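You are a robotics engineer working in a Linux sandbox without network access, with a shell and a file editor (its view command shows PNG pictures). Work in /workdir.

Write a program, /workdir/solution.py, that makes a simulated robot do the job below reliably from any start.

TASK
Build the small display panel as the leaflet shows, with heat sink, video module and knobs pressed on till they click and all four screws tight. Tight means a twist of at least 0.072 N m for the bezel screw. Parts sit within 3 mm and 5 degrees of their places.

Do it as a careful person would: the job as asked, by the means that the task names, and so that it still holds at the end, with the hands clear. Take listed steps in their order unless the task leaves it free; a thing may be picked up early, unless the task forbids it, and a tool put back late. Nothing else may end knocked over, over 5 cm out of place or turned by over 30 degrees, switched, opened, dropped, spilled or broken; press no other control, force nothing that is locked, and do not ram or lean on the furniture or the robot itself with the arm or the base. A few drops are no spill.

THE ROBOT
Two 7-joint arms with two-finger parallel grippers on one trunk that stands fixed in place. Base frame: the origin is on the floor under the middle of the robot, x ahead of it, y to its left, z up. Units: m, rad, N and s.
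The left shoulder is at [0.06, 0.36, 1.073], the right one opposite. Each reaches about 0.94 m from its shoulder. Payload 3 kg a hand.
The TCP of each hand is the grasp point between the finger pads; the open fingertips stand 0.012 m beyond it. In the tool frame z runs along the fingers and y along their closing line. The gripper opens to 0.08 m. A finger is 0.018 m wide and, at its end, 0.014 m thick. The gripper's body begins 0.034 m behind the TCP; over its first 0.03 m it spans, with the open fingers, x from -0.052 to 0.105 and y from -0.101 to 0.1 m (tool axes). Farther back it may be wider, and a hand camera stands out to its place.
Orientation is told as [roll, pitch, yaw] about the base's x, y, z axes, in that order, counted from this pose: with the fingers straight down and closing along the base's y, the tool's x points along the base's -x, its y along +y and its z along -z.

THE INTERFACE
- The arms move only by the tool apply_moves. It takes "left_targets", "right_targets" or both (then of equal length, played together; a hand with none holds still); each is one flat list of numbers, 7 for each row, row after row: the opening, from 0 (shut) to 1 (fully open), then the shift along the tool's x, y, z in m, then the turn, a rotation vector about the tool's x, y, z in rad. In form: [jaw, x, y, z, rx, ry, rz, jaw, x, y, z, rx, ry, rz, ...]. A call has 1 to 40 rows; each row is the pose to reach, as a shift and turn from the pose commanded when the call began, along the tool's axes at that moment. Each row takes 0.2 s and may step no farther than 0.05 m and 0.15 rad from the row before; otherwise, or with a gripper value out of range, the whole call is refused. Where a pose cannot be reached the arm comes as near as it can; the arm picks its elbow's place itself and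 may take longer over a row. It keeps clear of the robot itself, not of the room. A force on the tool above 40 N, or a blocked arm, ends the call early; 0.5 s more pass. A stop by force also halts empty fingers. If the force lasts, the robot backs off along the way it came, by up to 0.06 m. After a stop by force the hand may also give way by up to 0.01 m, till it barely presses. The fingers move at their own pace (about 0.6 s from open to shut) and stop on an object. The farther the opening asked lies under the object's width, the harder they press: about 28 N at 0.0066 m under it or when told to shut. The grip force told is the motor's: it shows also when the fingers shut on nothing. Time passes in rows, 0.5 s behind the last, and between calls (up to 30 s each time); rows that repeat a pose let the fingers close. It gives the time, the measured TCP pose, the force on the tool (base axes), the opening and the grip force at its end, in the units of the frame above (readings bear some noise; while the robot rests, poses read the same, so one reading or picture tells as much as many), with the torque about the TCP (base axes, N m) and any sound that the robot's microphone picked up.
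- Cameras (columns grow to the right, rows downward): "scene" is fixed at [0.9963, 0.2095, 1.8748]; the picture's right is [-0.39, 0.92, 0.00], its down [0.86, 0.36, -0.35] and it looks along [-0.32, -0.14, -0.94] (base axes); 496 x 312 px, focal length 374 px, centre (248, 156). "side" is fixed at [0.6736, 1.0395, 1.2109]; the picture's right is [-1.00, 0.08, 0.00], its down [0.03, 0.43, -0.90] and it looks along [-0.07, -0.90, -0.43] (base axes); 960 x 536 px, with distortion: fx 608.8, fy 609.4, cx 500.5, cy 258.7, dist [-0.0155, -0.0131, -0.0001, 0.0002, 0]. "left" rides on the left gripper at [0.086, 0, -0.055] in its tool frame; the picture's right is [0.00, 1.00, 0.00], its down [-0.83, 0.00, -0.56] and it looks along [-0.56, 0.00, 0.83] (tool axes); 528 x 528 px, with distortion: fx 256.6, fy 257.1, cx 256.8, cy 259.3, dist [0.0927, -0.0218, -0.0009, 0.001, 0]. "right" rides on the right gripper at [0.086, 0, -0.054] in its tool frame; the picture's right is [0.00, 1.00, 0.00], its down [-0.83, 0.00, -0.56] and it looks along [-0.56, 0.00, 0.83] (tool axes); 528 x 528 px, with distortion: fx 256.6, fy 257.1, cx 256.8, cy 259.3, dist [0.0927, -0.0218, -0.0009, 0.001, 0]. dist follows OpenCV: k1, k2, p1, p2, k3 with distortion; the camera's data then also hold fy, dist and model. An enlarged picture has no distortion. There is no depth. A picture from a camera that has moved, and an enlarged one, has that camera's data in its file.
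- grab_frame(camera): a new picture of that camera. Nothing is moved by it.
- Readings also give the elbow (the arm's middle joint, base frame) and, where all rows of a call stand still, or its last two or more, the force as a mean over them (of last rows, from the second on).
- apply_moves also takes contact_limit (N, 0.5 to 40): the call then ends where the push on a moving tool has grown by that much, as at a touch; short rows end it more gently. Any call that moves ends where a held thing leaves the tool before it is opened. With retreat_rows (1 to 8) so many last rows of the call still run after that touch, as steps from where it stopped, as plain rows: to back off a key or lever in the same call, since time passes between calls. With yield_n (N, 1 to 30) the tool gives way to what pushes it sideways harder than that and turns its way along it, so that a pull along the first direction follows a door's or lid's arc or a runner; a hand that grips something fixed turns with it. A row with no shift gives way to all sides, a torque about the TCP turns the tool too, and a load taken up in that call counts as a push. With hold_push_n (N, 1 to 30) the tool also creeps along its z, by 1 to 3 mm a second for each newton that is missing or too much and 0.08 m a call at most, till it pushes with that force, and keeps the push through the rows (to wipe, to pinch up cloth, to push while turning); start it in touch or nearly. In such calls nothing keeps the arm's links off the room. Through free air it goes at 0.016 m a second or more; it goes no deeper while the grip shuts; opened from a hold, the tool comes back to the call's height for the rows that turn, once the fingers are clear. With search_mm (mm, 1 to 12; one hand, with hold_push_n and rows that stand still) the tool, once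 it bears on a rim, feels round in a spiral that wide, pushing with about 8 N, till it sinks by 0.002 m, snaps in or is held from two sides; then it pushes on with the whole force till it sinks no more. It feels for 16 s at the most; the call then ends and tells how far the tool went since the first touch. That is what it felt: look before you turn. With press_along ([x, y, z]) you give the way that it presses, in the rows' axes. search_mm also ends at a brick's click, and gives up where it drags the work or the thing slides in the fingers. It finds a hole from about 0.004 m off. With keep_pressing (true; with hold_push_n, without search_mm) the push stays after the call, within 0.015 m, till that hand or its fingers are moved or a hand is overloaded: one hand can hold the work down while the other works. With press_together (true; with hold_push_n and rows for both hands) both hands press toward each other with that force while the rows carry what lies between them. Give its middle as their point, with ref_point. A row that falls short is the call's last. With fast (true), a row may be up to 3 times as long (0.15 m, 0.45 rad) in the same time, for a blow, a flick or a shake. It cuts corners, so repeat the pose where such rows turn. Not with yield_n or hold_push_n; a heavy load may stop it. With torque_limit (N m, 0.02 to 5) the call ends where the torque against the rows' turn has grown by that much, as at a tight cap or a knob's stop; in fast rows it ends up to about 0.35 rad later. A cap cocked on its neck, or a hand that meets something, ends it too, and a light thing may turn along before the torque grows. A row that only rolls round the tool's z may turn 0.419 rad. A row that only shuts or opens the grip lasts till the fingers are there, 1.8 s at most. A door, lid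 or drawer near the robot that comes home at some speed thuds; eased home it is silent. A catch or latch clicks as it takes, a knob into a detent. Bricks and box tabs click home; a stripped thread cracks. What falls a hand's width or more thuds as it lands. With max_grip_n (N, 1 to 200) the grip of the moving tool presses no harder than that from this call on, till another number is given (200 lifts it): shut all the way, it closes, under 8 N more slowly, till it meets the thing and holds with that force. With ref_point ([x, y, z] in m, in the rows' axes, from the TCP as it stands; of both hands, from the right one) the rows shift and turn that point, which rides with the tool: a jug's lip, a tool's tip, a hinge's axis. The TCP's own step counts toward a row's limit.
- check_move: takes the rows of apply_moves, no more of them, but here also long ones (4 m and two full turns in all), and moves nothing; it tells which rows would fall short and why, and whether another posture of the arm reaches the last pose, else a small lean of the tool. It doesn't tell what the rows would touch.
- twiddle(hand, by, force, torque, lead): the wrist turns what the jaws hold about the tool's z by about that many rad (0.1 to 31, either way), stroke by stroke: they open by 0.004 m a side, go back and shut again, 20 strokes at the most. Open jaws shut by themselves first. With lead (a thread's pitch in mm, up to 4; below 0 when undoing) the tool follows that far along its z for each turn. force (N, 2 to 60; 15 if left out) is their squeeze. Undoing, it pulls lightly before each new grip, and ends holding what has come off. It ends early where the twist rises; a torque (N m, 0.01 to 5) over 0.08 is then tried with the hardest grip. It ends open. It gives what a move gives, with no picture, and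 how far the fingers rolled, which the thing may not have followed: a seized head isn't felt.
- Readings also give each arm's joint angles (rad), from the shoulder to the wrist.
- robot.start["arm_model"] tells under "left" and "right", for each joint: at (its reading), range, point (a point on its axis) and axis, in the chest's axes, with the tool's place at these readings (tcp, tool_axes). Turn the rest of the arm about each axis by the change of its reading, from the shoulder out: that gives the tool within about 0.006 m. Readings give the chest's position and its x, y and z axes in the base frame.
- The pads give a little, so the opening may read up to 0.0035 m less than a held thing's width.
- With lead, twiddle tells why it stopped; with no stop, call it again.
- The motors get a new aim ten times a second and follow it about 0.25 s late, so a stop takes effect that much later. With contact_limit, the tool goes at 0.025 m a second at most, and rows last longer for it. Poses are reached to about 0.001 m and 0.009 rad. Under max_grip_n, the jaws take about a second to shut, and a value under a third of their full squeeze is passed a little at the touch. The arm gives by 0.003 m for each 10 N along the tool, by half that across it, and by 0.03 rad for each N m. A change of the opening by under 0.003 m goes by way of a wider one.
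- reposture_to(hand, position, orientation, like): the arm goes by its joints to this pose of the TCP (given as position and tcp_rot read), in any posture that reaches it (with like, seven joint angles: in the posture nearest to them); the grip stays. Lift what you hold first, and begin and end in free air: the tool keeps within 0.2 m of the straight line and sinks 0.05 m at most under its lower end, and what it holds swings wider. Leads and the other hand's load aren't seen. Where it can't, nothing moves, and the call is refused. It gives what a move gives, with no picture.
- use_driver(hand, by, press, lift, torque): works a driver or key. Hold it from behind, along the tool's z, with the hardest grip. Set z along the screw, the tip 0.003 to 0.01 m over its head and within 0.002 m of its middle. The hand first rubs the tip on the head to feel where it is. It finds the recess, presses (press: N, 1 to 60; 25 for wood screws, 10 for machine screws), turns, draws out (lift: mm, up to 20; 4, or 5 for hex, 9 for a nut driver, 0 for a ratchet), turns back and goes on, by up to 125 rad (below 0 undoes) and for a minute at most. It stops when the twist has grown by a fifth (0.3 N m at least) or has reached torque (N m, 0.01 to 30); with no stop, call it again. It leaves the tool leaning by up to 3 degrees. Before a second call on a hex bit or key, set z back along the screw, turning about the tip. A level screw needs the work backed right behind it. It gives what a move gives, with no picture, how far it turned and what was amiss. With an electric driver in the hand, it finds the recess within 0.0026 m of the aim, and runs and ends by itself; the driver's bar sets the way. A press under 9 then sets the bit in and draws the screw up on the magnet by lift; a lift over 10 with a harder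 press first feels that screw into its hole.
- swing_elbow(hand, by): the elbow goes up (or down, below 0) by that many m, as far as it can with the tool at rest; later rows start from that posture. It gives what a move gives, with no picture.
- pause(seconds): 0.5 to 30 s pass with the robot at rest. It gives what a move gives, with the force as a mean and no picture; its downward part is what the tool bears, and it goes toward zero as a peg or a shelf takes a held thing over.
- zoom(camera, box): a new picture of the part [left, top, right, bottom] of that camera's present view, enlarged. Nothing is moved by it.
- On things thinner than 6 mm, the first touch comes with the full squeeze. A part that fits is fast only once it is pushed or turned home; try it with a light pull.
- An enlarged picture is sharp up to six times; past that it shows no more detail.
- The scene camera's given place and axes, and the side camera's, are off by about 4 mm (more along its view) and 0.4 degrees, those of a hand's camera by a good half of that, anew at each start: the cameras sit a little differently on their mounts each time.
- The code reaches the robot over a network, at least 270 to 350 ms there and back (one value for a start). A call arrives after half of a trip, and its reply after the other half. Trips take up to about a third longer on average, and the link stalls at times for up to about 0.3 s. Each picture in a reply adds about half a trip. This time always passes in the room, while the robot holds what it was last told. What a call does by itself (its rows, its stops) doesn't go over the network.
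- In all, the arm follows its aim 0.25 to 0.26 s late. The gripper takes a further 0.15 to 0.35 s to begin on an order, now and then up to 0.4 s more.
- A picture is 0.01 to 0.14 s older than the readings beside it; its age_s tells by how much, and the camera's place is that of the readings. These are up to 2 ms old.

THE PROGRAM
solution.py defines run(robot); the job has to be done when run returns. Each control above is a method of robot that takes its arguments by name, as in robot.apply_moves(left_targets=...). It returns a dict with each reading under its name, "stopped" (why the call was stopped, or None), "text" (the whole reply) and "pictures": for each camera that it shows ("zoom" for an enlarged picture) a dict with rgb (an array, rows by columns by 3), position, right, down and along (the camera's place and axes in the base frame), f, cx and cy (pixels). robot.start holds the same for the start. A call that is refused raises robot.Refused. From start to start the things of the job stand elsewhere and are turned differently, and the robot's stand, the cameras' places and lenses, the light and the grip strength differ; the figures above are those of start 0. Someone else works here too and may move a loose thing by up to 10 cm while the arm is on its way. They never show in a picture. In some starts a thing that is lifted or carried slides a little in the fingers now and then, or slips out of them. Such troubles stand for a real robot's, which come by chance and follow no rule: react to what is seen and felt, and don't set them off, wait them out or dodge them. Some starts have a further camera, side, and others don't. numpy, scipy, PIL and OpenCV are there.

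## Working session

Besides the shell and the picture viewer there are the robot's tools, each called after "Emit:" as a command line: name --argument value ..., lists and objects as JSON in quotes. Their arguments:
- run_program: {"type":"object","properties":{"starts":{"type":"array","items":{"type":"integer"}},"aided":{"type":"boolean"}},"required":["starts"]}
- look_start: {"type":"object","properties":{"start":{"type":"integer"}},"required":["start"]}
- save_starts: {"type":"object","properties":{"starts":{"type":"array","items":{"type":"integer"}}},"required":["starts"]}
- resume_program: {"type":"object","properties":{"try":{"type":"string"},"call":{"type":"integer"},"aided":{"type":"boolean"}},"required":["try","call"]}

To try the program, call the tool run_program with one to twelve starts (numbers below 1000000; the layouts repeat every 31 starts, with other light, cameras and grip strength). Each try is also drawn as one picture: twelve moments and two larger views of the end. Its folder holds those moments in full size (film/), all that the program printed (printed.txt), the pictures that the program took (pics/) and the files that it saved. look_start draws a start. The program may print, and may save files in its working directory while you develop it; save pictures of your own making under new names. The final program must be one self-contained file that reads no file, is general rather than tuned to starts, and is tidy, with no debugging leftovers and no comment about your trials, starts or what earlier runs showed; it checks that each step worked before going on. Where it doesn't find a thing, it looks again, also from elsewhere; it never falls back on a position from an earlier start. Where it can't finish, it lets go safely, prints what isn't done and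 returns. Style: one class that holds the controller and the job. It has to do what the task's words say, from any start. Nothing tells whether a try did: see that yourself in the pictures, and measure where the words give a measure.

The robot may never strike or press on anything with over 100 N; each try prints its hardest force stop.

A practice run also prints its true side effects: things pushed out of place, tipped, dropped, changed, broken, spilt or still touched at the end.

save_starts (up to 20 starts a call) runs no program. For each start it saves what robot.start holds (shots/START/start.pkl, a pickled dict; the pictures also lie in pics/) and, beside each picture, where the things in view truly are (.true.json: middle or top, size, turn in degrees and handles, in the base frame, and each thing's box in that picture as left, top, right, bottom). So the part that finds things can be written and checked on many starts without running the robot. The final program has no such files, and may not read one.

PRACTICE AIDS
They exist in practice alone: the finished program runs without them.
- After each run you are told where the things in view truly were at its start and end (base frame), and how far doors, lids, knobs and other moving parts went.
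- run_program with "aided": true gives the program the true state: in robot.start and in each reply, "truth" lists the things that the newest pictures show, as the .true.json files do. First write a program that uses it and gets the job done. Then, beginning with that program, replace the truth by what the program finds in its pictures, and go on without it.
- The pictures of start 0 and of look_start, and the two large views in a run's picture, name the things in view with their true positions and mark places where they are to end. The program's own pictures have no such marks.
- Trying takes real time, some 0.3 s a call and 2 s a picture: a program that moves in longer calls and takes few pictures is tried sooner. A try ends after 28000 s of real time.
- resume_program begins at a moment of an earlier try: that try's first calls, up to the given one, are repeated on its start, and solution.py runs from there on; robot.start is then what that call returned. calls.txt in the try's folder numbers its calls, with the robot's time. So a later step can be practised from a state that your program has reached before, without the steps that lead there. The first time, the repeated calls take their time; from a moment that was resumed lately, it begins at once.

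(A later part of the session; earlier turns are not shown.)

Emit:
run_program --starts '[163,164,165,166,167,168,169,170,171,172,173,174]'

```text
start 163: the program ran to its end; ended at 1143 s after 628 calls; force stops 0; side effects: none; picture: runs/046_start163/film.png
truly, at the start (base frame, m): main board middle [0.543, 0.364, 0.758], turned -92.0 degrees; round speaker middle [0.495, -0.298, 0.747], turned 13.0 degrees; display module middle [0.623, 0.361, 0.758], turned -92.0 degrees; panel bezel middle [0.745, 0.331, 0.762], turned -92.0 degrees; heat sink middle [0.571, -0.104, 0.746], turned -25.0 degrees; video module middle [0.788, -0.128, 0.747], turned 157.0 degrees; bezel screw middle [0.59, 0.025, 0.748], turned 109.0 degrees; bezel screw middle [0.535, 0.008, 0.748], turned 61.0 degrees; bezel screw middle [0.499, -0.077, 0.748], turned 174.0 degrees; bezel screw middle [0.734, -0.463, 0.748], turned 33.0 degrees; control knob middle [0.639, -0.437, 0.749], turned -48.0 degrees; control knob middle [0.518, -0.132, 0.749], turned -180.0 degrees; electric cross screwdriver middle [0.814, -0.308, 0.899], turned -83.0 degrees; way bar (green end pushed in: it drives in; red: o middle [0.809, -0.308, 0.848], slid to 0.005 (shut -0.005, open 0.005); display rest middle [0.583, 0.362, 0.746], turned -92.0 degrees; cross screwdriver middle [0.735, -0.282, 0.755], turned -93.0 degrees
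truly, at the end (base frame, m): main board middle [0.695, 0.063, 0.768], turned -90.0 degrees; round speaker middle [0.695, -0.01, 0.765], turned 56.0 degrees; display module middle [0.695, 0.041, 0.789], turned -90.0 degrees; panel bezel middle [0.695, 0.041, 0.797], turned -90.0 degrees; heat sink middle [0.695, 0.081, 0.774], turned 0.0 degrees; video module middle [0.695, 0.04, 0.772], turned 90.0 degrees; bezel screw middle [0.737, -0.068, 0.797], turned 100.0 degrees; bezel screw middle [0.737, 0.15, 0.797], turned -18.0 degrees; bezel screw middle [0.653, -0.068, 0.797], turned 106.0 degrees; bezel screw middle [0.653, 0.15, 0.797], turned 20.0 degrees; control knob middle [0.695, 0.139, 0.811], turned -23.0 degrees; control knob middle [0.695, -0.057, 0.811], turned -173.0 degrees; electric cross screwdriver middle [0.813, -0.304, 0.899], turned -83.0 degrees; display rest middle [0.583, 0.362, 0.746], turned -92.0 degrees; way bar (green end pushed in: it drives in; red: o middle [0.807, -0.303, 0.849], slid to 0.005 (shut -0.005, open 0.005); bezel rest middle [0.745, 0.331, 0.749], turned -92.0 degrees
truly, parts that move: way bar (green end pushed in: it drives in; red: o slides from -5 (shut) to 5 (open) mm: 5 at the start, 5 to 5 on the way, 5 at the end; electric cross screwdriver shaft turns from 0 (shut) to 360 (open) degrees: 0 at the start, -8097.7 to 0 on the way, -8097.7 at the end
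Setback: the video has moved
Setback: the video is not where it was
The panel is built.

start 164: the program ran to its end; ended at 1150 s after 573 calls; force stops 0; side effects: none; picture: runs/046_start164/film.png
truly, at the start (base frame, m): main board middle [0.508, 0.35, 0.758], turned -87.0 degrees; round speaker middle [0.446, -0.28, 0.747], turned -78.0 degrees; display module middle [0.588, 0.354, 0.758], turned -87.0 degrees; panel bezel middle [0.733, 0.305, 0.762], turned -82.0 degrees; heat sink middle [0.488, -0.524, 0.746], turned -106.0 degrees; video module middle [0.703, -0.539, 0.747], turned -74.0 degrees; bezel screw middle [0.755, -0.106, 0.748], turned 29.0 degrees; bezel screw middle [0.455, -0.402, 0.748], turned 99.0 degrees; bezel screw middle [0.451, -0.349, 0.748], turned 66.0 degrees; bezel screw middle [0.447, -0.469, 0.748], turned -52.0 degrees; control knob middle [0.482, -0.173, 0.749], turned -83.0 degrees; control knob middle [0.504, -0.257, 0.76], turned 172.0 degrees; electric cross screwdriver middle [0.781, -0.187, 0.899], turned -90.0 degrees; small parts board middle [0.561, -0.341, 0.745], turned -89.0 degrees; display rest middle [0.548, 0.352, 0.746], turned -87.0 degrees; way bar (green end pushed in: it drives in; red: o middle [0.777, -0.187, 0.848], slid to 0.005 (shut -0.005, open 0.005)
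truly, at the end (base frame, m): main board middle [0.646, 0.013, 0.768], turned -90.0 degrees; round speaker middle [0.645, -0.06, 0.765], turned -36.0 degrees; display module middle [0.646, -0.009, 0.789], turned -90.0 degrees; panel bezel middle [0.645, -0.009, 0.797], turned -90.0 degrees; heat sink middle [0.646, 0.031, 0.774], turned 0.0 degrees; video module middle [0.645, -0.01, 0.772], turned -90.0 degrees; bezel screw middle [0.686, -0.119, 0.797], turned 89.0 degrees; bezel screw middle [0.602, -0.118, 0.797], turned 56.0 degrees; bezel screw middle [0.688, 0.099, 0.797], turned 9.0 degrees; bezel screw middle [0.604, 0.1, 0.797], turned -67.0 degrees; control knob middle [0.645, -0.108, 0.811], turned -74.0 degrees; control knob middle [0.646, 0.088, 0.811], turned -170.0 degrees; display rest middle [0.548, 0.352, 0.746], turned -87.0 degrees; small parts board middle [0.561, -0.341, 0.745], turned -89.0 degrees; cross screwdriver middle [0.706, -0.323, 0.755], turned -93.0 degrees; bezel rest middle [0.733, 0.305, 0.749], turned -82.0 degrees
truly, parts that move: way bar (green end pushed in: it drives in; red: o slides from -5 (shut) to 5 (open) mm: 5 at the start, 5 to 5 on the way, 5 at the end; electric cross screwdriver shaft turns from 0 (shut) to 360 (open) degrees: 0 at the start, -10848.2 to 0 on the way, -10848.2 at the end
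The panel is built.

start 165: the program ran to its end; ended at 1542 s after 849 calls; force stops 0; side effects: none; picture: runs/046_start165/film.png
truly, at the start (base frame, m): main board middle [0.646, 0.499, 0.758], turned -89.0 degrees; round speaker middle [0.604, -0.257, 0.747], turned -14.0 degrees; display module middle [0.726, 0.5, 0.758], turned -89.0 degrees; panel bezel middle [0.888, 0.424, 0.762], turned -101.0 degrees; heat sink middle [0.635, -0.009, 0.746], turned -100.0 degrees; video module middle [0.716, -0.073, 0.749], turned -90.0 degrees; bezel screw middle [0.585, -0.059, 0.748], turned 17.0 degrees; bezel screw middle [0.604, -0.353, 0.748], turned 42.0 degrees; bezel screw middle [0.597, -0.166, 0.748], turned -32.0 degrees; bezel screw middle [0.684, 0.095, 0.748], turned -164.0 degrees; control knob middle [0.649, 0.164, 0.749], turned -132.0 degrees; control knob middle [0.887, -0.339, 0.749], turned 95.0 degrees; small parts board middle [0.705, -0.19, 0.745], turned -90.0 degrees; electric cross screwdriver middle [0.918, -0.06, 0.899], turned -89.0 degrees; cross screwdriver middle [0.829, -0.159, 0.755], turned -87.0 degrees; way bar (green end pushed in: it drives in; red: o middle [0.913, -0.06, 0.848], slid to 0.005 (shut -0.005, open 0.005)
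truly, at the end (base frame, m): main board middle [0.796, 0.162, 0.768], turned -90.0 degrees; round speaker middle [0.796, 0.089, 0.765], turned -109.0 degrees; display module middle [0.796, 0.14, 0.789], turned -90.0 degrees; panel bezel middle [0.796, 0.14, 0.797], turned -90.0 degrees; heat sink middle [0.796, 0.18, 0.774], turned -90.0 degrees; video module middle [0.796, 0.139, 0.772], turned -90.0 degrees; bezel screw middle [0.837, 0.032, 0.797], turned -156.0 degrees; bezel screw middle [0.753, 0.032, 0.797], turned -4.0 degrees; bezel screw middle [0.837, 0.25, 0.797], turned -36.0 degrees; bezel screw middle [0.753, 0.25, 0.797], turned 69.0 degrees; control knob middle [0.795, 0.239, 0.811], turned -148.0 degrees; control knob middle [0.795, 0.043, 0.811], turned 121.0 degrees; display rest middle [0.686, 0.5, 0.746], turned -89.0 degrees; bezel rest middle [0.888, 0.424, 0.749], turned -101.0 degrees
truly, parts that move: way bar (green end pushed in: it drives in; red: o slides from -5 (shut) to 5 (open) mm: 5 at the start, 5 to 5 on the way, 5 at the end; electric cross screwdriver shaft turns from 0 (shut) to 360 (open) degrees: 0 at the start, -10733.7 to 0 on the way, -10733.7 at the end
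Setback: the screw is not to be got at
The panel is built.

start 166: the program ran to its end; ended at 1579 s after 766 calls; force stops 0; side effects: none; picture: runs/046_start166/film.png
truly, at the start (base frame, m): main board middle [0.61, 0.429, 0.758], turned -97.0 degrees; round speaker middle [0.544, -0.138, 0.747], turned -15.0 degrees; display module middle [0.689, 0.42, 0.758], turned -97.0 degrees; panel bezel middle [0.878, 0.454, 0.762], turned -109.0 degrees; heat sink middle [0.567, -0.237, 0.754], turned -7.0 degrees; video module middle [0.635, -0.038, 0.747], turned 36.0 degrees; bezel screw middle [0.537, -0.029, 0.748], turned 102.0 degrees; bezel screw middle [0.852, -0.086, 0.748], turned -122.0 degrees; bezel screw middle [0.648, 0.148, 0.743], turned -70.0 degrees; bezel screw middle [0.856, -0.359, 0.748], turned -179.0 degrees; control knob middle [0.572, -0.068, 0.749], turned -169.0 degrees; control knob middle [0.649, -0.385, 0.749], turned 79.0 degrees; small parts board middle [0.655, -0.24, 0.745], turned -90.0 degrees; electric cross screwdriver middle [0.86, -0.191, 0.899], turned -78.0 degrees; display rest middle [0.649, 0.424, 0.746], turned -97.0 degrees; way bar (green end pushed in: it drives in; red: o middle [0.856, -0.192, 0.848], slid to 0.005 (shut -0.005, open 0.005)
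truly, at the end (base frame, m): main board middle [0.745, 0.112, 0.768], turned -90.0 degrees; round speaker middle [0.745, 0.039, 0.765], turned 20.0 degrees; display module middle [0.745, 0.09, 0.789], turned -90.0 degrees; panel bezel middle [0.745, 0.091, 0.797], turned -89.0 degrees; heat sink middle [0.745, 0.13, 0.774], turned -90.0 degrees; video module middle [0.745, 0.089, 0.772], turned 91.0 degrees; bezel screw middle [0.787, 0.2, 0.797], turned 34.0 degrees; bezel screw middle [0.788, -0.018, 0.797], turned 149.0 degrees; bezel screw middle [0.703, 0.199, 0.797], turned -63.0 degrees; bezel screw middle [0.704, -0.019, 0.797], turned 144.0 degrees; control knob middle [0.746, -0.008, 0.811], turned -172.0 degrees; control knob middle [0.745, 0.188, 0.811], turned 78.0 degrees; display rest middle [0.649, 0.424, 0.746], turned -97.0 degrees; bezel rest middle [0.878, 0.454, 0.749], turned -109.0 degrees; small parts board middle [0.655, -0.24, 0.745], turned -90.0 degrees
truly, parts that move: way bar (green end pushed in: it drives in; red: o slides from -5 (shut) to 5 (open) mm: 5 at the start, 5 to 5 on the way, 5 at the end; electric cross screwdriver shaft turns from 0 (shut) to 360 (open) degrees: 0 at the start, -7998.5 to 0 on the way, -7998.5 at the end
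Setback: the screw is not where it was
The panel is built.

start 167: the program ran to its end; ended at 955 s after 518 calls; force stops 0; side effects: none; picture: runs/046_start167/film.png
truly, at the start (base frame, m): main board middle [0.65, 0.324, 0.758], turned -91.0 degrees; round speaker middle [0.622, -0.139, 0.747], turned 87.0 degrees; display module middle [0.73, 0.323, 0.758], turned -91.0 degrees; panel bezel middle [0.859, 0.349, 0.762], turned -85.0 degrees; heat sink middle [0.624, -0.075, 0.746], turned 68.0 degrees; video module middle [0.616, -0.24, 0.748], turned -176.0 degrees; bezel screw middle [0.723, -0.437, 0.748], turned 24.0 degrees; bezel screw middle [0.812, -0.302, 0.748], turned -121.0 degrees; bezel screw middle [0.591, -0.189, 0.748], turned 159.0 degrees; bezel screw middle [0.627, -0.427, 0.748], turned -26.0 degrees; control knob middle [0.875, -0.158, 0.749], turned -50.0 degrees; control knob middle [0.667, -0.496, 0.749], turned 142.0 degrees; display rest middle [0.69, 0.324, 0.746], turned -91.0 degrees; small parts board middle [0.705, -0.29, 0.745], turned -90.0 degrees; bezel rest middle [0.859, 0.349, 0.749], turned -85.0 degrees; panel housing middle [0.795, 0.04, 0.784], turned -90.0 degrees
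truly, at the end (base frame, m): main board middle [0.795, 0.063, 0.768], turned -90.0 degrees; round speaker middle [0.795, -0.01, 0.765], turned 103.0 degrees; display module middle [0.795, 0.041, 0.789], turned -90.0 degrees; panel bezel middle [0.794, 0.041, 0.797], turned -90.0 degrees; heat sink middle [0.795, 0.081, 0.774], turned 89.0 degrees; video module middle [0.795, 0.04, 0.772], turned -90.0 degrees; bezel screw middle [0.752, 0.15, 0.801], turned 87.0 degrees; bezel screw middle [0.837, -0.068, 0.801], turned -142.0 degrees; bezel screw middle [0.836, 0.15, 0.801], turned -144.0 degrees; bezel screw middle [0.753, -0.068, 0.801], turned 10.0 degrees; control knob middle [0.875, -0.158, 0.749], turned -50.0 degrees; control knob middle [0.667, -0.496, 0.749], turned 142.0 degrees; display rest middle [0.69, 0.324, 0.746], turned -91.0 degrees; small parts board middle [0.705, -0.29, 0.745], turned -90.0 degrees; bezel rest middle [0.859, 0.349, 0.749], turned -85.0 degrees
truly, parts that move: way bar (green end pushed in: it drives in; red: o slides from -5 (shut) to 5 (open) mm: 5 at the start, 5 to 5 on the way, 5 at the end; electric cross screwdriver shaft turns from 0 (shut) to 360 (open) degrees: 0 at the start, 0 to 0 on the way, 0 at the end
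Setback: no hand can grip the driver
Setback: no hand can grip the driver
Setback: no hand can grip the driver
Setback: no hand can grip the driver
Setback: no hand can grip the driver
Setback: no hand can grip the driver
Setback: no hand can grip the driver
Setback: no hand can grip the driver
Setback: no hand can grip the driver
Setback: no hand can grip the driver
Setback: no hand can grip the driver
Setback: no hand can grip the driver
Setback: no hand can grip the driver
Setback: no hand can grip the driver
Setback: no hand can grip the driver
Setback: no hand can grip the driver
Setback: no hand can grip the driver
Setback: no hand can grip the driver
Setback: no hand can grip the driver
Setback: no hand can grip the driver
Setback: no hand can grip the driver
Setback: no hand can grip the driver
Setback: no hand can grip the driver
Setback: no hand can grip the driver
Not done: tighten screw 1, tighten screw 2, tighten screw 3, tighten screw 4, put the driver back, fit knob 1, fit knob 2

start 168: the program ran to its end; ended at 1637 s after 868 calls; force stops 0; side effects: none; picture: runs/046_start168/film.png
truly, at the start (base frame, m): main board middle [0.537, 0.307, 0.758], turned -92.0 degrees; round speaker middle [0.582, -0.341, 0.758], turned -104.0 degrees; display module middle [0.617, 0.305, 0.758], turned -92.0 degrees; panel bezel middle [0.755, 0.357, 0.762], turned -84.0 degrees; heat sink middle [0.526, -0.005, 0.746], turned -160.0 degrees; video module middle [0.539, -0.514, 0.747], turned 94.0 degrees; bezel screw middle [0.661, -0.477, 0.748], turned 153.0 degrees; bezel screw middle [0.55, -0.081, 0.748], turned 61.0 degrees; bezel screw middle [0.523, -0.166, 0.748], turned -94.0 degrees; bezel screw middle [0.725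, -0.491, 0.748], turned -26.0 degrees; control knob middle [0.854, 0.029, 0.749], turned 119.0 degrees; control knob middle [0.564, -0.155, 0.749], turned 89.0 degrees; small parts board middle [0.59, -0.329, 0.745], turned -88.0 degrees; cross screwdriver middle [0.719, -0.338, 0.755], turned -83.0 degrees; electric cross screwdriver middle [0.832, -0.176, 0.899], turned -90.0 degrees; way bar (green end pushed in: it drives in; red: o middle [0.827, -0.176, 0.848], slid to 0.005 (shut -0.005, open 0.005)
truly, at the end (base frame, m): main board middle [0.695, 0.012, 0.768], turned -90.0 degrees; round speaker middle [0.695, -0.062, 0.765], turned -82.0 degrees; display module middle [0.696, -0.011, 0.789], turned -90.0 degrees; panel bezel middle [0.696, -0.01, 0.797], turned -90.0 degrees; heat sink middle [0.695, 0.03, 0.774], turned 180.0 degrees; video module middle [0.695, -0.011, 0.772], turned 90.0 degrees; bezel screw middle [0.653, 0.099, 0.797], turned 126.0 degrees; bezel screw middle [0.738, -0.119, 0.797], turned 34.0 degrees; bezel screw middle [0.737, 0.099, 0.797], turned -123.0 degrees; bezel screw middle [0.654, -0.119, 0.797], turned -78.0 degrees; control knob middle [0.695, 0.088, 0.811], turned -119.0 degrees; control knob middle [0.696, -0.108, 0.811], turned 78.0 degrees; small parts board middle [0.59, -0.329, 0.745], turned -88.0 degrees; cross screwdriver middle [0.719, -0.338, 0.755], turned -83.0 degrees; display rest middle [0.577, 0.306, 0.746], turned -92.0 degrees; bezel rest middle [0.755, 0.357, 0.749], turned -84.0 degrees
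truly, parts that move: way bar (green end pushed in: it drives in; red: o slides from -5 (shut) to 5 (open) mm: 5 at the start, 5 to 5 on the way, 5 at the end; electric cross screwdriver shaft turns from 0 (shut) to 360 (open) degrees: 0 at the start, -11390.9 to 0 on the way, -11390.9 at the end
Setback: the screw slipped out of the fingers
The panel is built.

start 169: the program ran to its end; ended at 1106 s after 585 calls; force stops 0; side effects: none; picture: runs/046_start169/film.png
truly, at the start (base frame, m): main board middle [0.598, 0.345, 0.758], turned -95.0 degrees; round speaker middle [0.684, -0.259, 0.758], turned 117.0 degrees; display module middle [0.677, 0.338, 0.758], turned -95.0 degrees; panel bezel middle [0.861, 0.359, 0.762], turned -114.0 degrees; heat sink middle [0.719, -0.552, 0.746], turned -25.0 degrees; video module middle [0.546, -0.402, 0.747], turned 157.0 degrees; bezel screw middle [0.625, -0.105, 0.748], turned -147.0 degrees; bezel screw middle [0.585, -0.135, 0.748], turned -178.0 degrees; bezel screw middle [0.569, -0.193, 0.748], turned 111.0 degrees; bezel screw middle [0.619, -0.53, 0.748], turned 11.0 degrees; control knob middle [0.601, 0.012, 0.749], turned -107.0 degrees; control knob middle [0.726, -0.426, 0.76], turned -147.0 degrees; electric cross screwdriver middle [0.868, -0.271, 0.899], turned -104.0 degrees; display rest middle [0.637, 0.341, 0.746], turned -95.0 degrees; way bar (green end pushed in: it drives in; red: o middle [0.864, -0.27, 0.848], slid to 0.005 (shut -0.005, open 0.005); small parts board middle [0.655, -0.34, 0.745], turned -90.0 degrees
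truly, at the end (base frame, m): main board middle [0.745, 0.012, 0.768], turned -90.0 degrees; round speaker middle [0.745, -0.061, 0.765], turned 130.0 degrees; display module middle [0.745, -0.009, 0.789], turned -90.0 degrees; panel bezel middle [0.746, -0.01, 0.797], turned -90.0 degrees; heat sink middle [0.745, 0.03, 0.774], turned 0.0 degrees; video module middle [0.745, -0.011, 0.772], turned -90.0 degrees; bezel screw middle [0.787, -0.119, 0.797], turned 150.0 degrees; bezel screw middle [0.788, 0.099, 0.797], turned 149.0 degrees; bezel screw middle [0.703, -0.118, 0.797], turned 25.0 degrees; bezel screw middle [0.704, 0.1, 0.797], turned -26.0 degrees; control knob middle [0.746, 0.088, 0.811], turned -131.0 degrees; control knob middle [0.745, -0.107, 0.811], turned -131.0 degrees; display rest middle [0.637, 0.341, 0.746], turned -95.0 degrees; small parts board middle [0.655, -0.34, 0.745], turned -90.0 degrees; electric cross screwdriver middle [0.869, -0.274, 0.899], turned -104.0 degrees; cross screwdriver middle [0.786, -0.329, 0.755], turned -91.0 degrees
truly, parts that move: way bar (green end pushed in: it drives in; red: o slides from -5 (shut) to 5 (open) mm: 5 at the start, 5 to 5 on the way, 5 at the end; electric cross screwdriver shaft turns from 0 (shut) to 360 (open) degrees: 0 at the start, -8082.7 to 0 on the way, -8082.7 at the end
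The panel is built.

start 170: the program ran to its end; ended at 1125 s after 584 calls; force stops 0; side effects: none; picture: runs/046_start170/film.png
truly, at the start (base frame, m): main board middle [0.539, 0.406, 0.758], turned -91.0 degrees; round speaker middle [0.59, -0.348, 0.758], turned -26.0 degrees; display module middle [0.619, 0.405, 0.758], turned -91.0 degrees; panel bezel middle [0.793, 0.426, 0.762], turned -86.0 degrees; heat sink middle [0.709, -0.415, 0.746], turned 84.0 degrees; video module middle [0.526, -0.409, 0.747], turned 134.0 degrees; bezel screw middle [0.578, -0.042, 0.748], turned -127.0 degrees; bezel screw middle [0.819, 0.006, 0.748], turned -176.0 degrees; bezel screw middle [0.637, -0.081, 0.748], turned -44.0 degrees; bezel screw middle [0.503, -0.234, 0.748], turned 65.0 degrees; control knob middle [0.557, 0.09, 0.749], turned -151.0 degrees; control knob middle [0.555, 0.007, 0.749], turned 139.0 degrees; electric cross screwdriver middle [0.873, -0.21, 0.899], turned -118.0 degrees; way bar (green end pushed in: it drives in; red: o middle [0.868, -0.208, 0.848], slid to 0.005 (shut -0.005, open 0.005); display rest middle [0.579, 0.405, 0.746], turned -91.0 degrees; small parts board middle [0.605, -0.24, 0.745], turned -90.0 degrees
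truly, at the end (base frame, m): main board middle [0.695, 0.112, 0.768], turned -90.0 degrees; round speaker middle [0.695, 0.039, 0.765], turned 5.0 degrees; display module middle [0.696, 0.09, 0.789], turned -90.0 degrees; panel bezel middle [0.695, 0.09, 0.797], turned -90.0 degrees; heat sink middle [0.695, 0.13, 0.774], turned 90.0 degrees; video module middle [0.695, 0.089, 0.772], turned -90.0 degrees; bezel screw middle [0.737, 0.199, 0.797], turned -162.0 degrees; bezel screw middle [0.653, 0.199, 0.797], turned -103.0 degrees; bezel screw middle [0.738, -0.019, 0.797], turned -110.0 degrees; bezel screw middle [0.654, -0.019, 0.797], turned 50.0 degrees; control knob middle [0.696, -0.008, 0.811], turned 159.0 degrees; control knob middle [0.695, 0.188, 0.811], turned 109.0 degrees; display rest middle [0.579, 0.405, 0.746], turned -91.0 degrees; bezel rest middle [0.793, 0.426, 0.749], turned -86.0 degrees; small parts board middle [0.605, -0.24, 0.745], turned -90.0 degrees; cross screwdriver middle [0.752, -0.269, 0.755], turned -102.0 degrees
truly, parts that move: way bar (green end pushed in: it drives in; red: o slides from -5 (shut) to 5 (open) mm: 5 at the start, 5 to 5 on the way, 5 at the end; electric cross screwdriver shaft turns from 0 (shut) to 360 (open) degrees: 0 at the start, -7937 to 0 on the way, -7937 at the end
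The panel is built.

start 171: the program ran to its end; ended at 1270 s after 635 calls; force stops 0; side effects: none; picture: runs/046_start171/film.png
truly, at the start (base frame, m): main board middle [0.627, 0.287, 0.758], turned -91.0 degrees; round speaker middle [0.627, -0.488, 0.747], turned -152.0 degrees; display module middle [0.707, 0.286, 0.758], turned -91.0 degrees; panel bezel middle [0.825, 0.359, 0.762], turned -89.0 degrees; heat sink middle [0.549, -0.395, 0.746], turned 117.0 degrees; video module middle [0.568, -0.087, 0.747], turned 171.0 degrees; bezel screw middle [0.597, -0.043, 0.748], turned -154.0 degrees; bezel screw middle [0.551, -0.146, 0.748], turned -153.0 degrees; bezel screw middle [0.758, -0.537, 0.748], turned 158.0 degrees; bezel screw middle [0.647, -0.063, 0.748], turned -59.0 degrees; control knob middle [0.867, 0.067, 0.749], turned 147.0 degrees; control knob middle [0.638, -0.43, 0.76], turned -69.0 degrees; display rest middle [0.667, 0.287, 0.746], turned -91.0 degrees; panel housing middle [0.745, -0.01, 0.784], turned -90.0 degrees; small parts board middle [0.655, -0.34, 0.745], turned -90.0 degrees
truly, at the end (base frame, m): main board middle [0.746, 0.012, 0.768], turned -90.0 degrees; round speaker middle [0.746, -0.061, 0.765], turned -111.0 degrees; display module middle [0.746, -0.01, 0.789], turned -90.0 degrees; panel bezel middle [0.746, -0.01, 0.797], turned -90.0 degrees; heat sink middle [0.746, 0.03, 0.774], turned -179.0 degrees; video module middle [0.746, -0.011, 0.772], turned -90.0 degrees; bezel screw middle [0.787, 0.099, 0.797], turned 108.0 degrees; bezel screw middle [0.703, -0.119, 0.797], turned 104.0 degrees; bezel screw middle [0.703, 0.099, 0.797], turned 133.0 degrees;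 bezel screw middle [0.788, -0.119, 0.797], turned -67.0 degrees; control knob middle [0.745, 0.088, 0.811], turned 57.0 degrees; control knob middle [0.745, -0.108, 0.811], turned -48.0 degrees; small parts board middle [0.655, -0.34, 0.745], turned -90.0 degrees; cross screwdriver middle [0.773, -0.388, 0.755], turned -86.0 degrees; electric cross screwdriver middle [0.912, -0.33, 0.899], turned -109.0 degrees; display rest middle [0.667, 0.287, 0.746], turned -91.0 degrees
truly, parts that move: way bar (green end pushed in: it drives in; red: o slides from -5 (shut) to 5 (open) mm: 5 at the start, 5 to 5 on the way, 5 at the end; electric cross screwdriver shaft turns from 0 (shut) to 360 (open) degrees: 0 at the start, -8143.9 to 0 on the way, -8143.9 at the end
Setback: the speaker has moved
Setback: the speaker is not where it was
The panel is built.

start 172: the program ran to its end; ended at 1093 s after 599 calls; force stops 0; side effects: none; picture: runs/046_start172/film.png
truly, at the start (base frame, m): main board middle [0.542, 0.455, 0.758], turned -95.0 degrees; round speaker middle [0.682, -0.391, 0.747], turned 107.0 degrees; display module middle [0.622, 0.448, 0.758], turned -95.0 degrees; panel bezel middle [0.781, 0.379, 0.762], turned -86.0 degrees; heat sink middle [0.541, -0.002, 0.746], turned 64.0 degrees; video module middle [0.655, -0.107, 0.747], turned 170.0 degrees; bezel screw middle [0.501, -0.258, 0.748], turned 150.0 degrees; bezel screw middle [0.599, -0.004, 0.748], turned 101.0 degrees; bezel screw middle [0.561, -0.443, 0.748], turned -49.0 degrees; bezel screw middle [0.591, -0.398, 0.748], turned 11.0 degrees; control knob middle [0.563, -0.083, 0.749], turned 92.0 degrees; control knob middle [0.489, -0.388,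 0.749], turned -38.0 degrees; electric cross screwdriver middle [0.834, -0.234, 0.899], turned -103.0 degrees; small parts board middle [0.605, -0.24, 0.745], turned -90.0 degrees; way bar (green end pushed in: it drives in; red: o middle [0.829, -0.233, 0.848], slid to 0.005 (shut -0.005, open 0.005); cross screwdriver middle [0.743, -0.238, 0.755], turned -90.0 degrees
truly, at the end (base frame, m): main board middle [0.696, 0.113, 0.768], turned -90.0 degrees; round speaker middle [0.696, 0.04, 0.765], turned 138.0 degrees; display module middle [0.696, 0.091, 0.789], turned -90.0 degrees; panel bezel middle [0.696, 0.09, 0.797], turned -90.0 degrees; heat sink middle [0.695, 0.131, 0.774], turned 90.0 degrees; video module middle [0.696, 0.09, 0.772], turned 91.0 degrees; bezel screw middle [0.737, 0.2, 0.797], turned 164.0 degrees; bezel screw middle [0.738, -0.018, 0.797], turned 132.0 degrees; bezel screw middle [0.653, 0.2, 0.797], turned -105.0 degrees; bezel screw middle [0.654, -0.018, 0.797], turned -23.0 degrees; control knob middle [0.695, -0.007, 0.811], turned 100.0 degrees; control knob middle [0.695, 0.189, 0.811], turned -27.0 degrees; display rest middle [0.582, 0.452, 0.746], turned -95.0 degrees; bezel rest middle [0.781, 0.379, 0.749], turned -86.0 degrees; electric cross screwdriver middle [0.834, -0.237, 0.899], turned -103.0 degrees; small parts board middle [0.605, -0.24, 0.745], turned -90.0 degrees
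truly, parts that move: way bar (green end pushed in: it drives in; red: o slides from -5 (shut) to 5 (open) mm: 5 at the start, 5 to 5 on the way, 5 at the end; electric cross screwdriver shaft turns from 0 (shut) to 360 (open) degrees: 0 at the start, -8172.2 to 0 on the way, -8172.2 at the end
The panel is built.

start 173: the program ran to its end; ended at 1056 s after 590 calls; force stops 0; side effects: none; picture: runs/046_start173/film.png
truly, at the start (base frame, m): main board middle [0.565, 0.249, 0.758], turned -80.0 degrees; round speaker middle [0.55, -0.147, 0.747], turned -175.0 degrees; display module middle [0.644, 0.263, 0.758], turned -80.0 degrees; panel bezel middle [0.789, 0.252, 0.762], turned -86.0 degrees; heat sink middle [0.847, -0.052, 0.746], turned 114.0 degrees; video module middle [0.83, -0.246, 0.747], turned 51.0 degrees; bezel screw middle [0.493, -0.115, 0.748], turned 155.0 degrees; bezel screw middle [0.521, -0.259, 0.748], turned 79.0 degrees; bezel screw middle [0.718, -0.249, 0.748], turned -90.0 degrees; bezel screw middle [0.64, -0.264, 0.748], turned -102.0 degrees; control knob middle [0.656, -0.382, 0.76], turned 178.0 degrees; control knob middle [0.541, -0.446, 0.76], turned 116.0 degrees; display rest middle [0.604, 0.256, 0.746], turned -80.0 degrees; bezel rest middle [0.789, 0.252, 0.749], turned -86.0 degrees; panel housing middle [0.695, -0.06, 0.784], turned -90.0 degrees; small parts board middle [0.615, -0.408, 0.745], turned -90.0 degrees
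truly, at the end (base frame, m): main board middle [0.695, -0.037, 0.768], turned -90.0 degrees; round speaker middle [0.695, -0.111, 0.765], turned -149.0 degrees; display module middle [0.695, -0.059, 0.789], turned -90.0 degrees; panel bezel middle [0.696, -0.059, 0.797], turned -90.0 degrees; heat sink middle [0.695, -0.019, 0.774], turned 0.0 degrees; video module middle [0.695, -0.06, 0.772], turned 90.0 degrees; bezel screw middle [0.654, 0.05, 0.797], turned 22.0 degrees; bezel screw middle [0.738, 0.049, 0.797], turned -163.0 degrees; control knob middle [0.696, 0.039, 0.811], turned -147.0 degrees; control knob middle [0.695, -0.157, 0.811], turned 140.0 degrees; electric cross screwdriver middle [0.845, -0.392, 0.899], turned -75.0 degrees; small parts board middle [0.615, -0.408, 0.745], turned -90.0 degrees; way bar (green end pushed in: it drives in; red: o middle [0.84, -0.394, 0.849], slid to 0.005 (shut -0.005, open 0.005); cross screwdriver middle [0.753, -0.401, 0.755], turned -93.0 degrees; electric cross screwdriver shaft middle [0.844, -0.393, 0.795], turned to -7823.3 degrees (shut 0.0, open 360.0); tool block middle [0.843, -0.393, 0.775], turned -76.0 degrees
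truly, parts that move: way bar (green end pushed in: it drives in; red: o slides from -5 (shut) to 5 (open) mm: 5 at the start, 5 to 5 on the way, 5 at the end; electric cross screwdriver shaft turns from 0 (shut) to 360 (open) degrees: 0 at the start, -7823.3 to 0 on the way, -7823.3 at the end
Setback: the bezel slipped out of the fingers
The panel is built.

start 174: the program ran to its end; ended at 2492 s after 853 calls; force stops 0; side effects: none; picture: runs/046_start174/film.png
truly, at the start (base frame, m): main board middle [0.562, 0.508, 0.758], turned -85.0 degrees; round speaker middle [0.675, -0.176, 0.758], turned -157.0 degrees; display module middle [0.641, 0.516, 0.758], turned -85.0 degrees; panel bezel middle [0.825, 0.499, 0.762], turned -84.0 degrees; heat sink middle [0.524, 0.152, 0.746], turned 161.0 degrees; video module middle [0.546, -0.002, 0.747], turned -130.0 degrees; bezel screw middle [0.789, 0.063, 0.748], turned -127.0 degrees; bezel screw middle [0.703, -0.37, 0.748], turned 68.0 degrees; bezel screw middle [0.788, -0.317, 0.748], turned -118.0 degrees; bezel screw middle [0.495, -0.171, 0.748], turned 25.0 degrees; control knob middle [0.541, -0.344, 0.749], turned 62.0 degrees; control knob middle [0.516, -0.114, 0.756], turned 178.0 degrees; display rest middle [0.602, 0.512, 0.746], turned -85.0 degrees; small parts board middle [0.605, -0.19, 0.745], turned -90.0 degrees; panel housing middle [0.695, 0.14, 0.784], turned -90.0 degrees; bezel rest middle [0.825, 0.499, 0.749], turned -84.0 degrees
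truly, at the end (base frame, m): main board middle [0.695, 0.162, 0.768], turned -90.0 degrees; round speaker middle [0.695, 0.09, 0.765], turned -145.0 degrees; display module middle [0.695, 0.14, 0.789], turned -90.0 degrees; panel bezel middle [0.695, 0.14, 0.797], turned -90.0 degrees; heat sink middle [0.695, 0.18, 0.774], turned 180.0 degrees; video module middle [0.695, 0.139, 0.772], turned -90.0 degrees; bezel screw middle [0.737, 0.031, 0.797], turned 93.0 degrees; bezel screw middle [0.652, 0.249, 0.797], turned -13.0 degrees; bezel screw middle [0.653, 0.031, 0.797], turned 176.0 degrees; bezel screw middle [0.736, 0.249, 0.797], turned 23.0 degrees; control knob middle [0.541, -0.344, 0.749], turned 62.0 degrees; control knob middle [0.516, -0.114, 0.756], turned 178.0 degrees; display rest middle [0.602, 0.512, 0.746], turned -85.0 degrees; bezel rest middle [0.825, 0.499, 0.749], turned -84.0 degrees
truly, parts that move: way bar (green end pushed in: it drives in; red: o slides from -5 (shut) to 5 (open) mm: 5 at the start, 5 to 5 on the way, 5 at the end; electric cross screwdriver shaft turns from 0 (shut) to 360 (open) degrees: 0 at the start, -9155.8 to 0 on the way, -9155.8 at the end
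Setback: the driver slipped out of the fingers
Setback: no hand can grip the driver
Setback: no hand can grip the driver
Setback: no hand can grip the driver
Setback: no hand can grip the driver
Setback: no hand can grip the driver
Setback: no hand can grip the driver
Setback: no hand can grip the driver
Setback: no hand can grip the driver
Setback: no hand can grip the driver
Setback: no hand can grip the driver
Setback: no hand can grip the driver
Setback: no hand can grip the driver
Setback: no hand can grip the driver
Setback: no hand can grip the driver
Setback: no hand can grip the driver
Setback: no hand can grip the driver
Setback: no hand can grip the driver
Setback: no hand can grip the driver
Setback: no hand can grip the driver
Setback: no hand can grip the driver
Setback: no hand can grip the driver
Setback: no hand can grip the driver
Setback: no hand can grip the driver
Not done: put the driver back, fit knob 1, fit knob 2
```

```bash
cd /workdir; cmp solution.py dev/final_B.py && echo same; ls runs | tail -15; cat runs/046_start174/printed.txt | head -40; tail -40 runs/046_start174/calls.txt | cut -c1-200
```

```text
same
045_start161
045_start162
045_start175
046_start163
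046_start164
046_start165
046_start166
046_start167
046_start168
046_start169
046_start170
046_start171
046_start172
046_start173
046_start174
Setback: the driver slipped out of the fingers
Setback: no hand can grip the driver
Setback: no hand can grip the driver
Setback: no hand can grip the driver
Setback: no hand can grip the driver
Setback: no hand can grip the driver
Setback: no hand can grip the driver
Setback: no hand can grip the driver
Setback: no hand can grip the driver
Setback: no hand can grip the driver
Setback: no hand can grip the driver
Setback: no hand can grip the driver
Setback: no hand can grip the driver
Setback: no hand can grip the driver
Setback: no hand can grip the driver
Setback: no hand can grip the driver
Setback: no hand can grip the driver
Setback: no hand can grip the driver
Setback: no hand can grip the driver
Setback: no hand can grip the driver
Setback: no hand can grip the driver
Setback: no hand can grip the driver
Setback: no hand can grip the driver
Setback: no hand can grip the driver
Not done: put the driver back, fit knob 1, fit knob 2
814 2269.5 s apply_moves
815 2269.9 s zoom
816 2287.3 s zoom
817 2288.1 s check_move
818 2291.2 s apply_moves
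819 2291.5 s zoom
820 2312.3 s zoom
821 2313.2 s check_move
822 2316.2 s apply_moves
823 2316.6 s zoom
824 2323.1 s zoom
825 2324.0 s check_move
826 2327.0 s apply_moves
827 2327.4 s zoom
828 2343.6 s zoom
829 2344.3 s check_move
830 2347.6 s apply_moves
831 2347.9 s zoom
832 2364.8 s zoom
833 2365.6 s check_move
834 2368.6 s apply_moves
835 2369.0 s zoom
836 2385.2 s zoom
837 2385.9 s check_move
838 2389.0 s apply_moves
839 2389.3 s zoom
840 2409.6 s zoom
841 2410.5 s check_move
842 2413.6 s apply_moves
843 2413.9 s zoom
844 2435.3 s zoom
845 2436.1 s check_move
846 2439.2 s apply_moves
847 2439.5 s zoom
848 2462.1 s zoom
849 2463.1 s check_move
850 2466.1 s apply_moves
851 2466.5 s zoom
852 2488.7 s check_move
853 2492.2 s apply_moves
```

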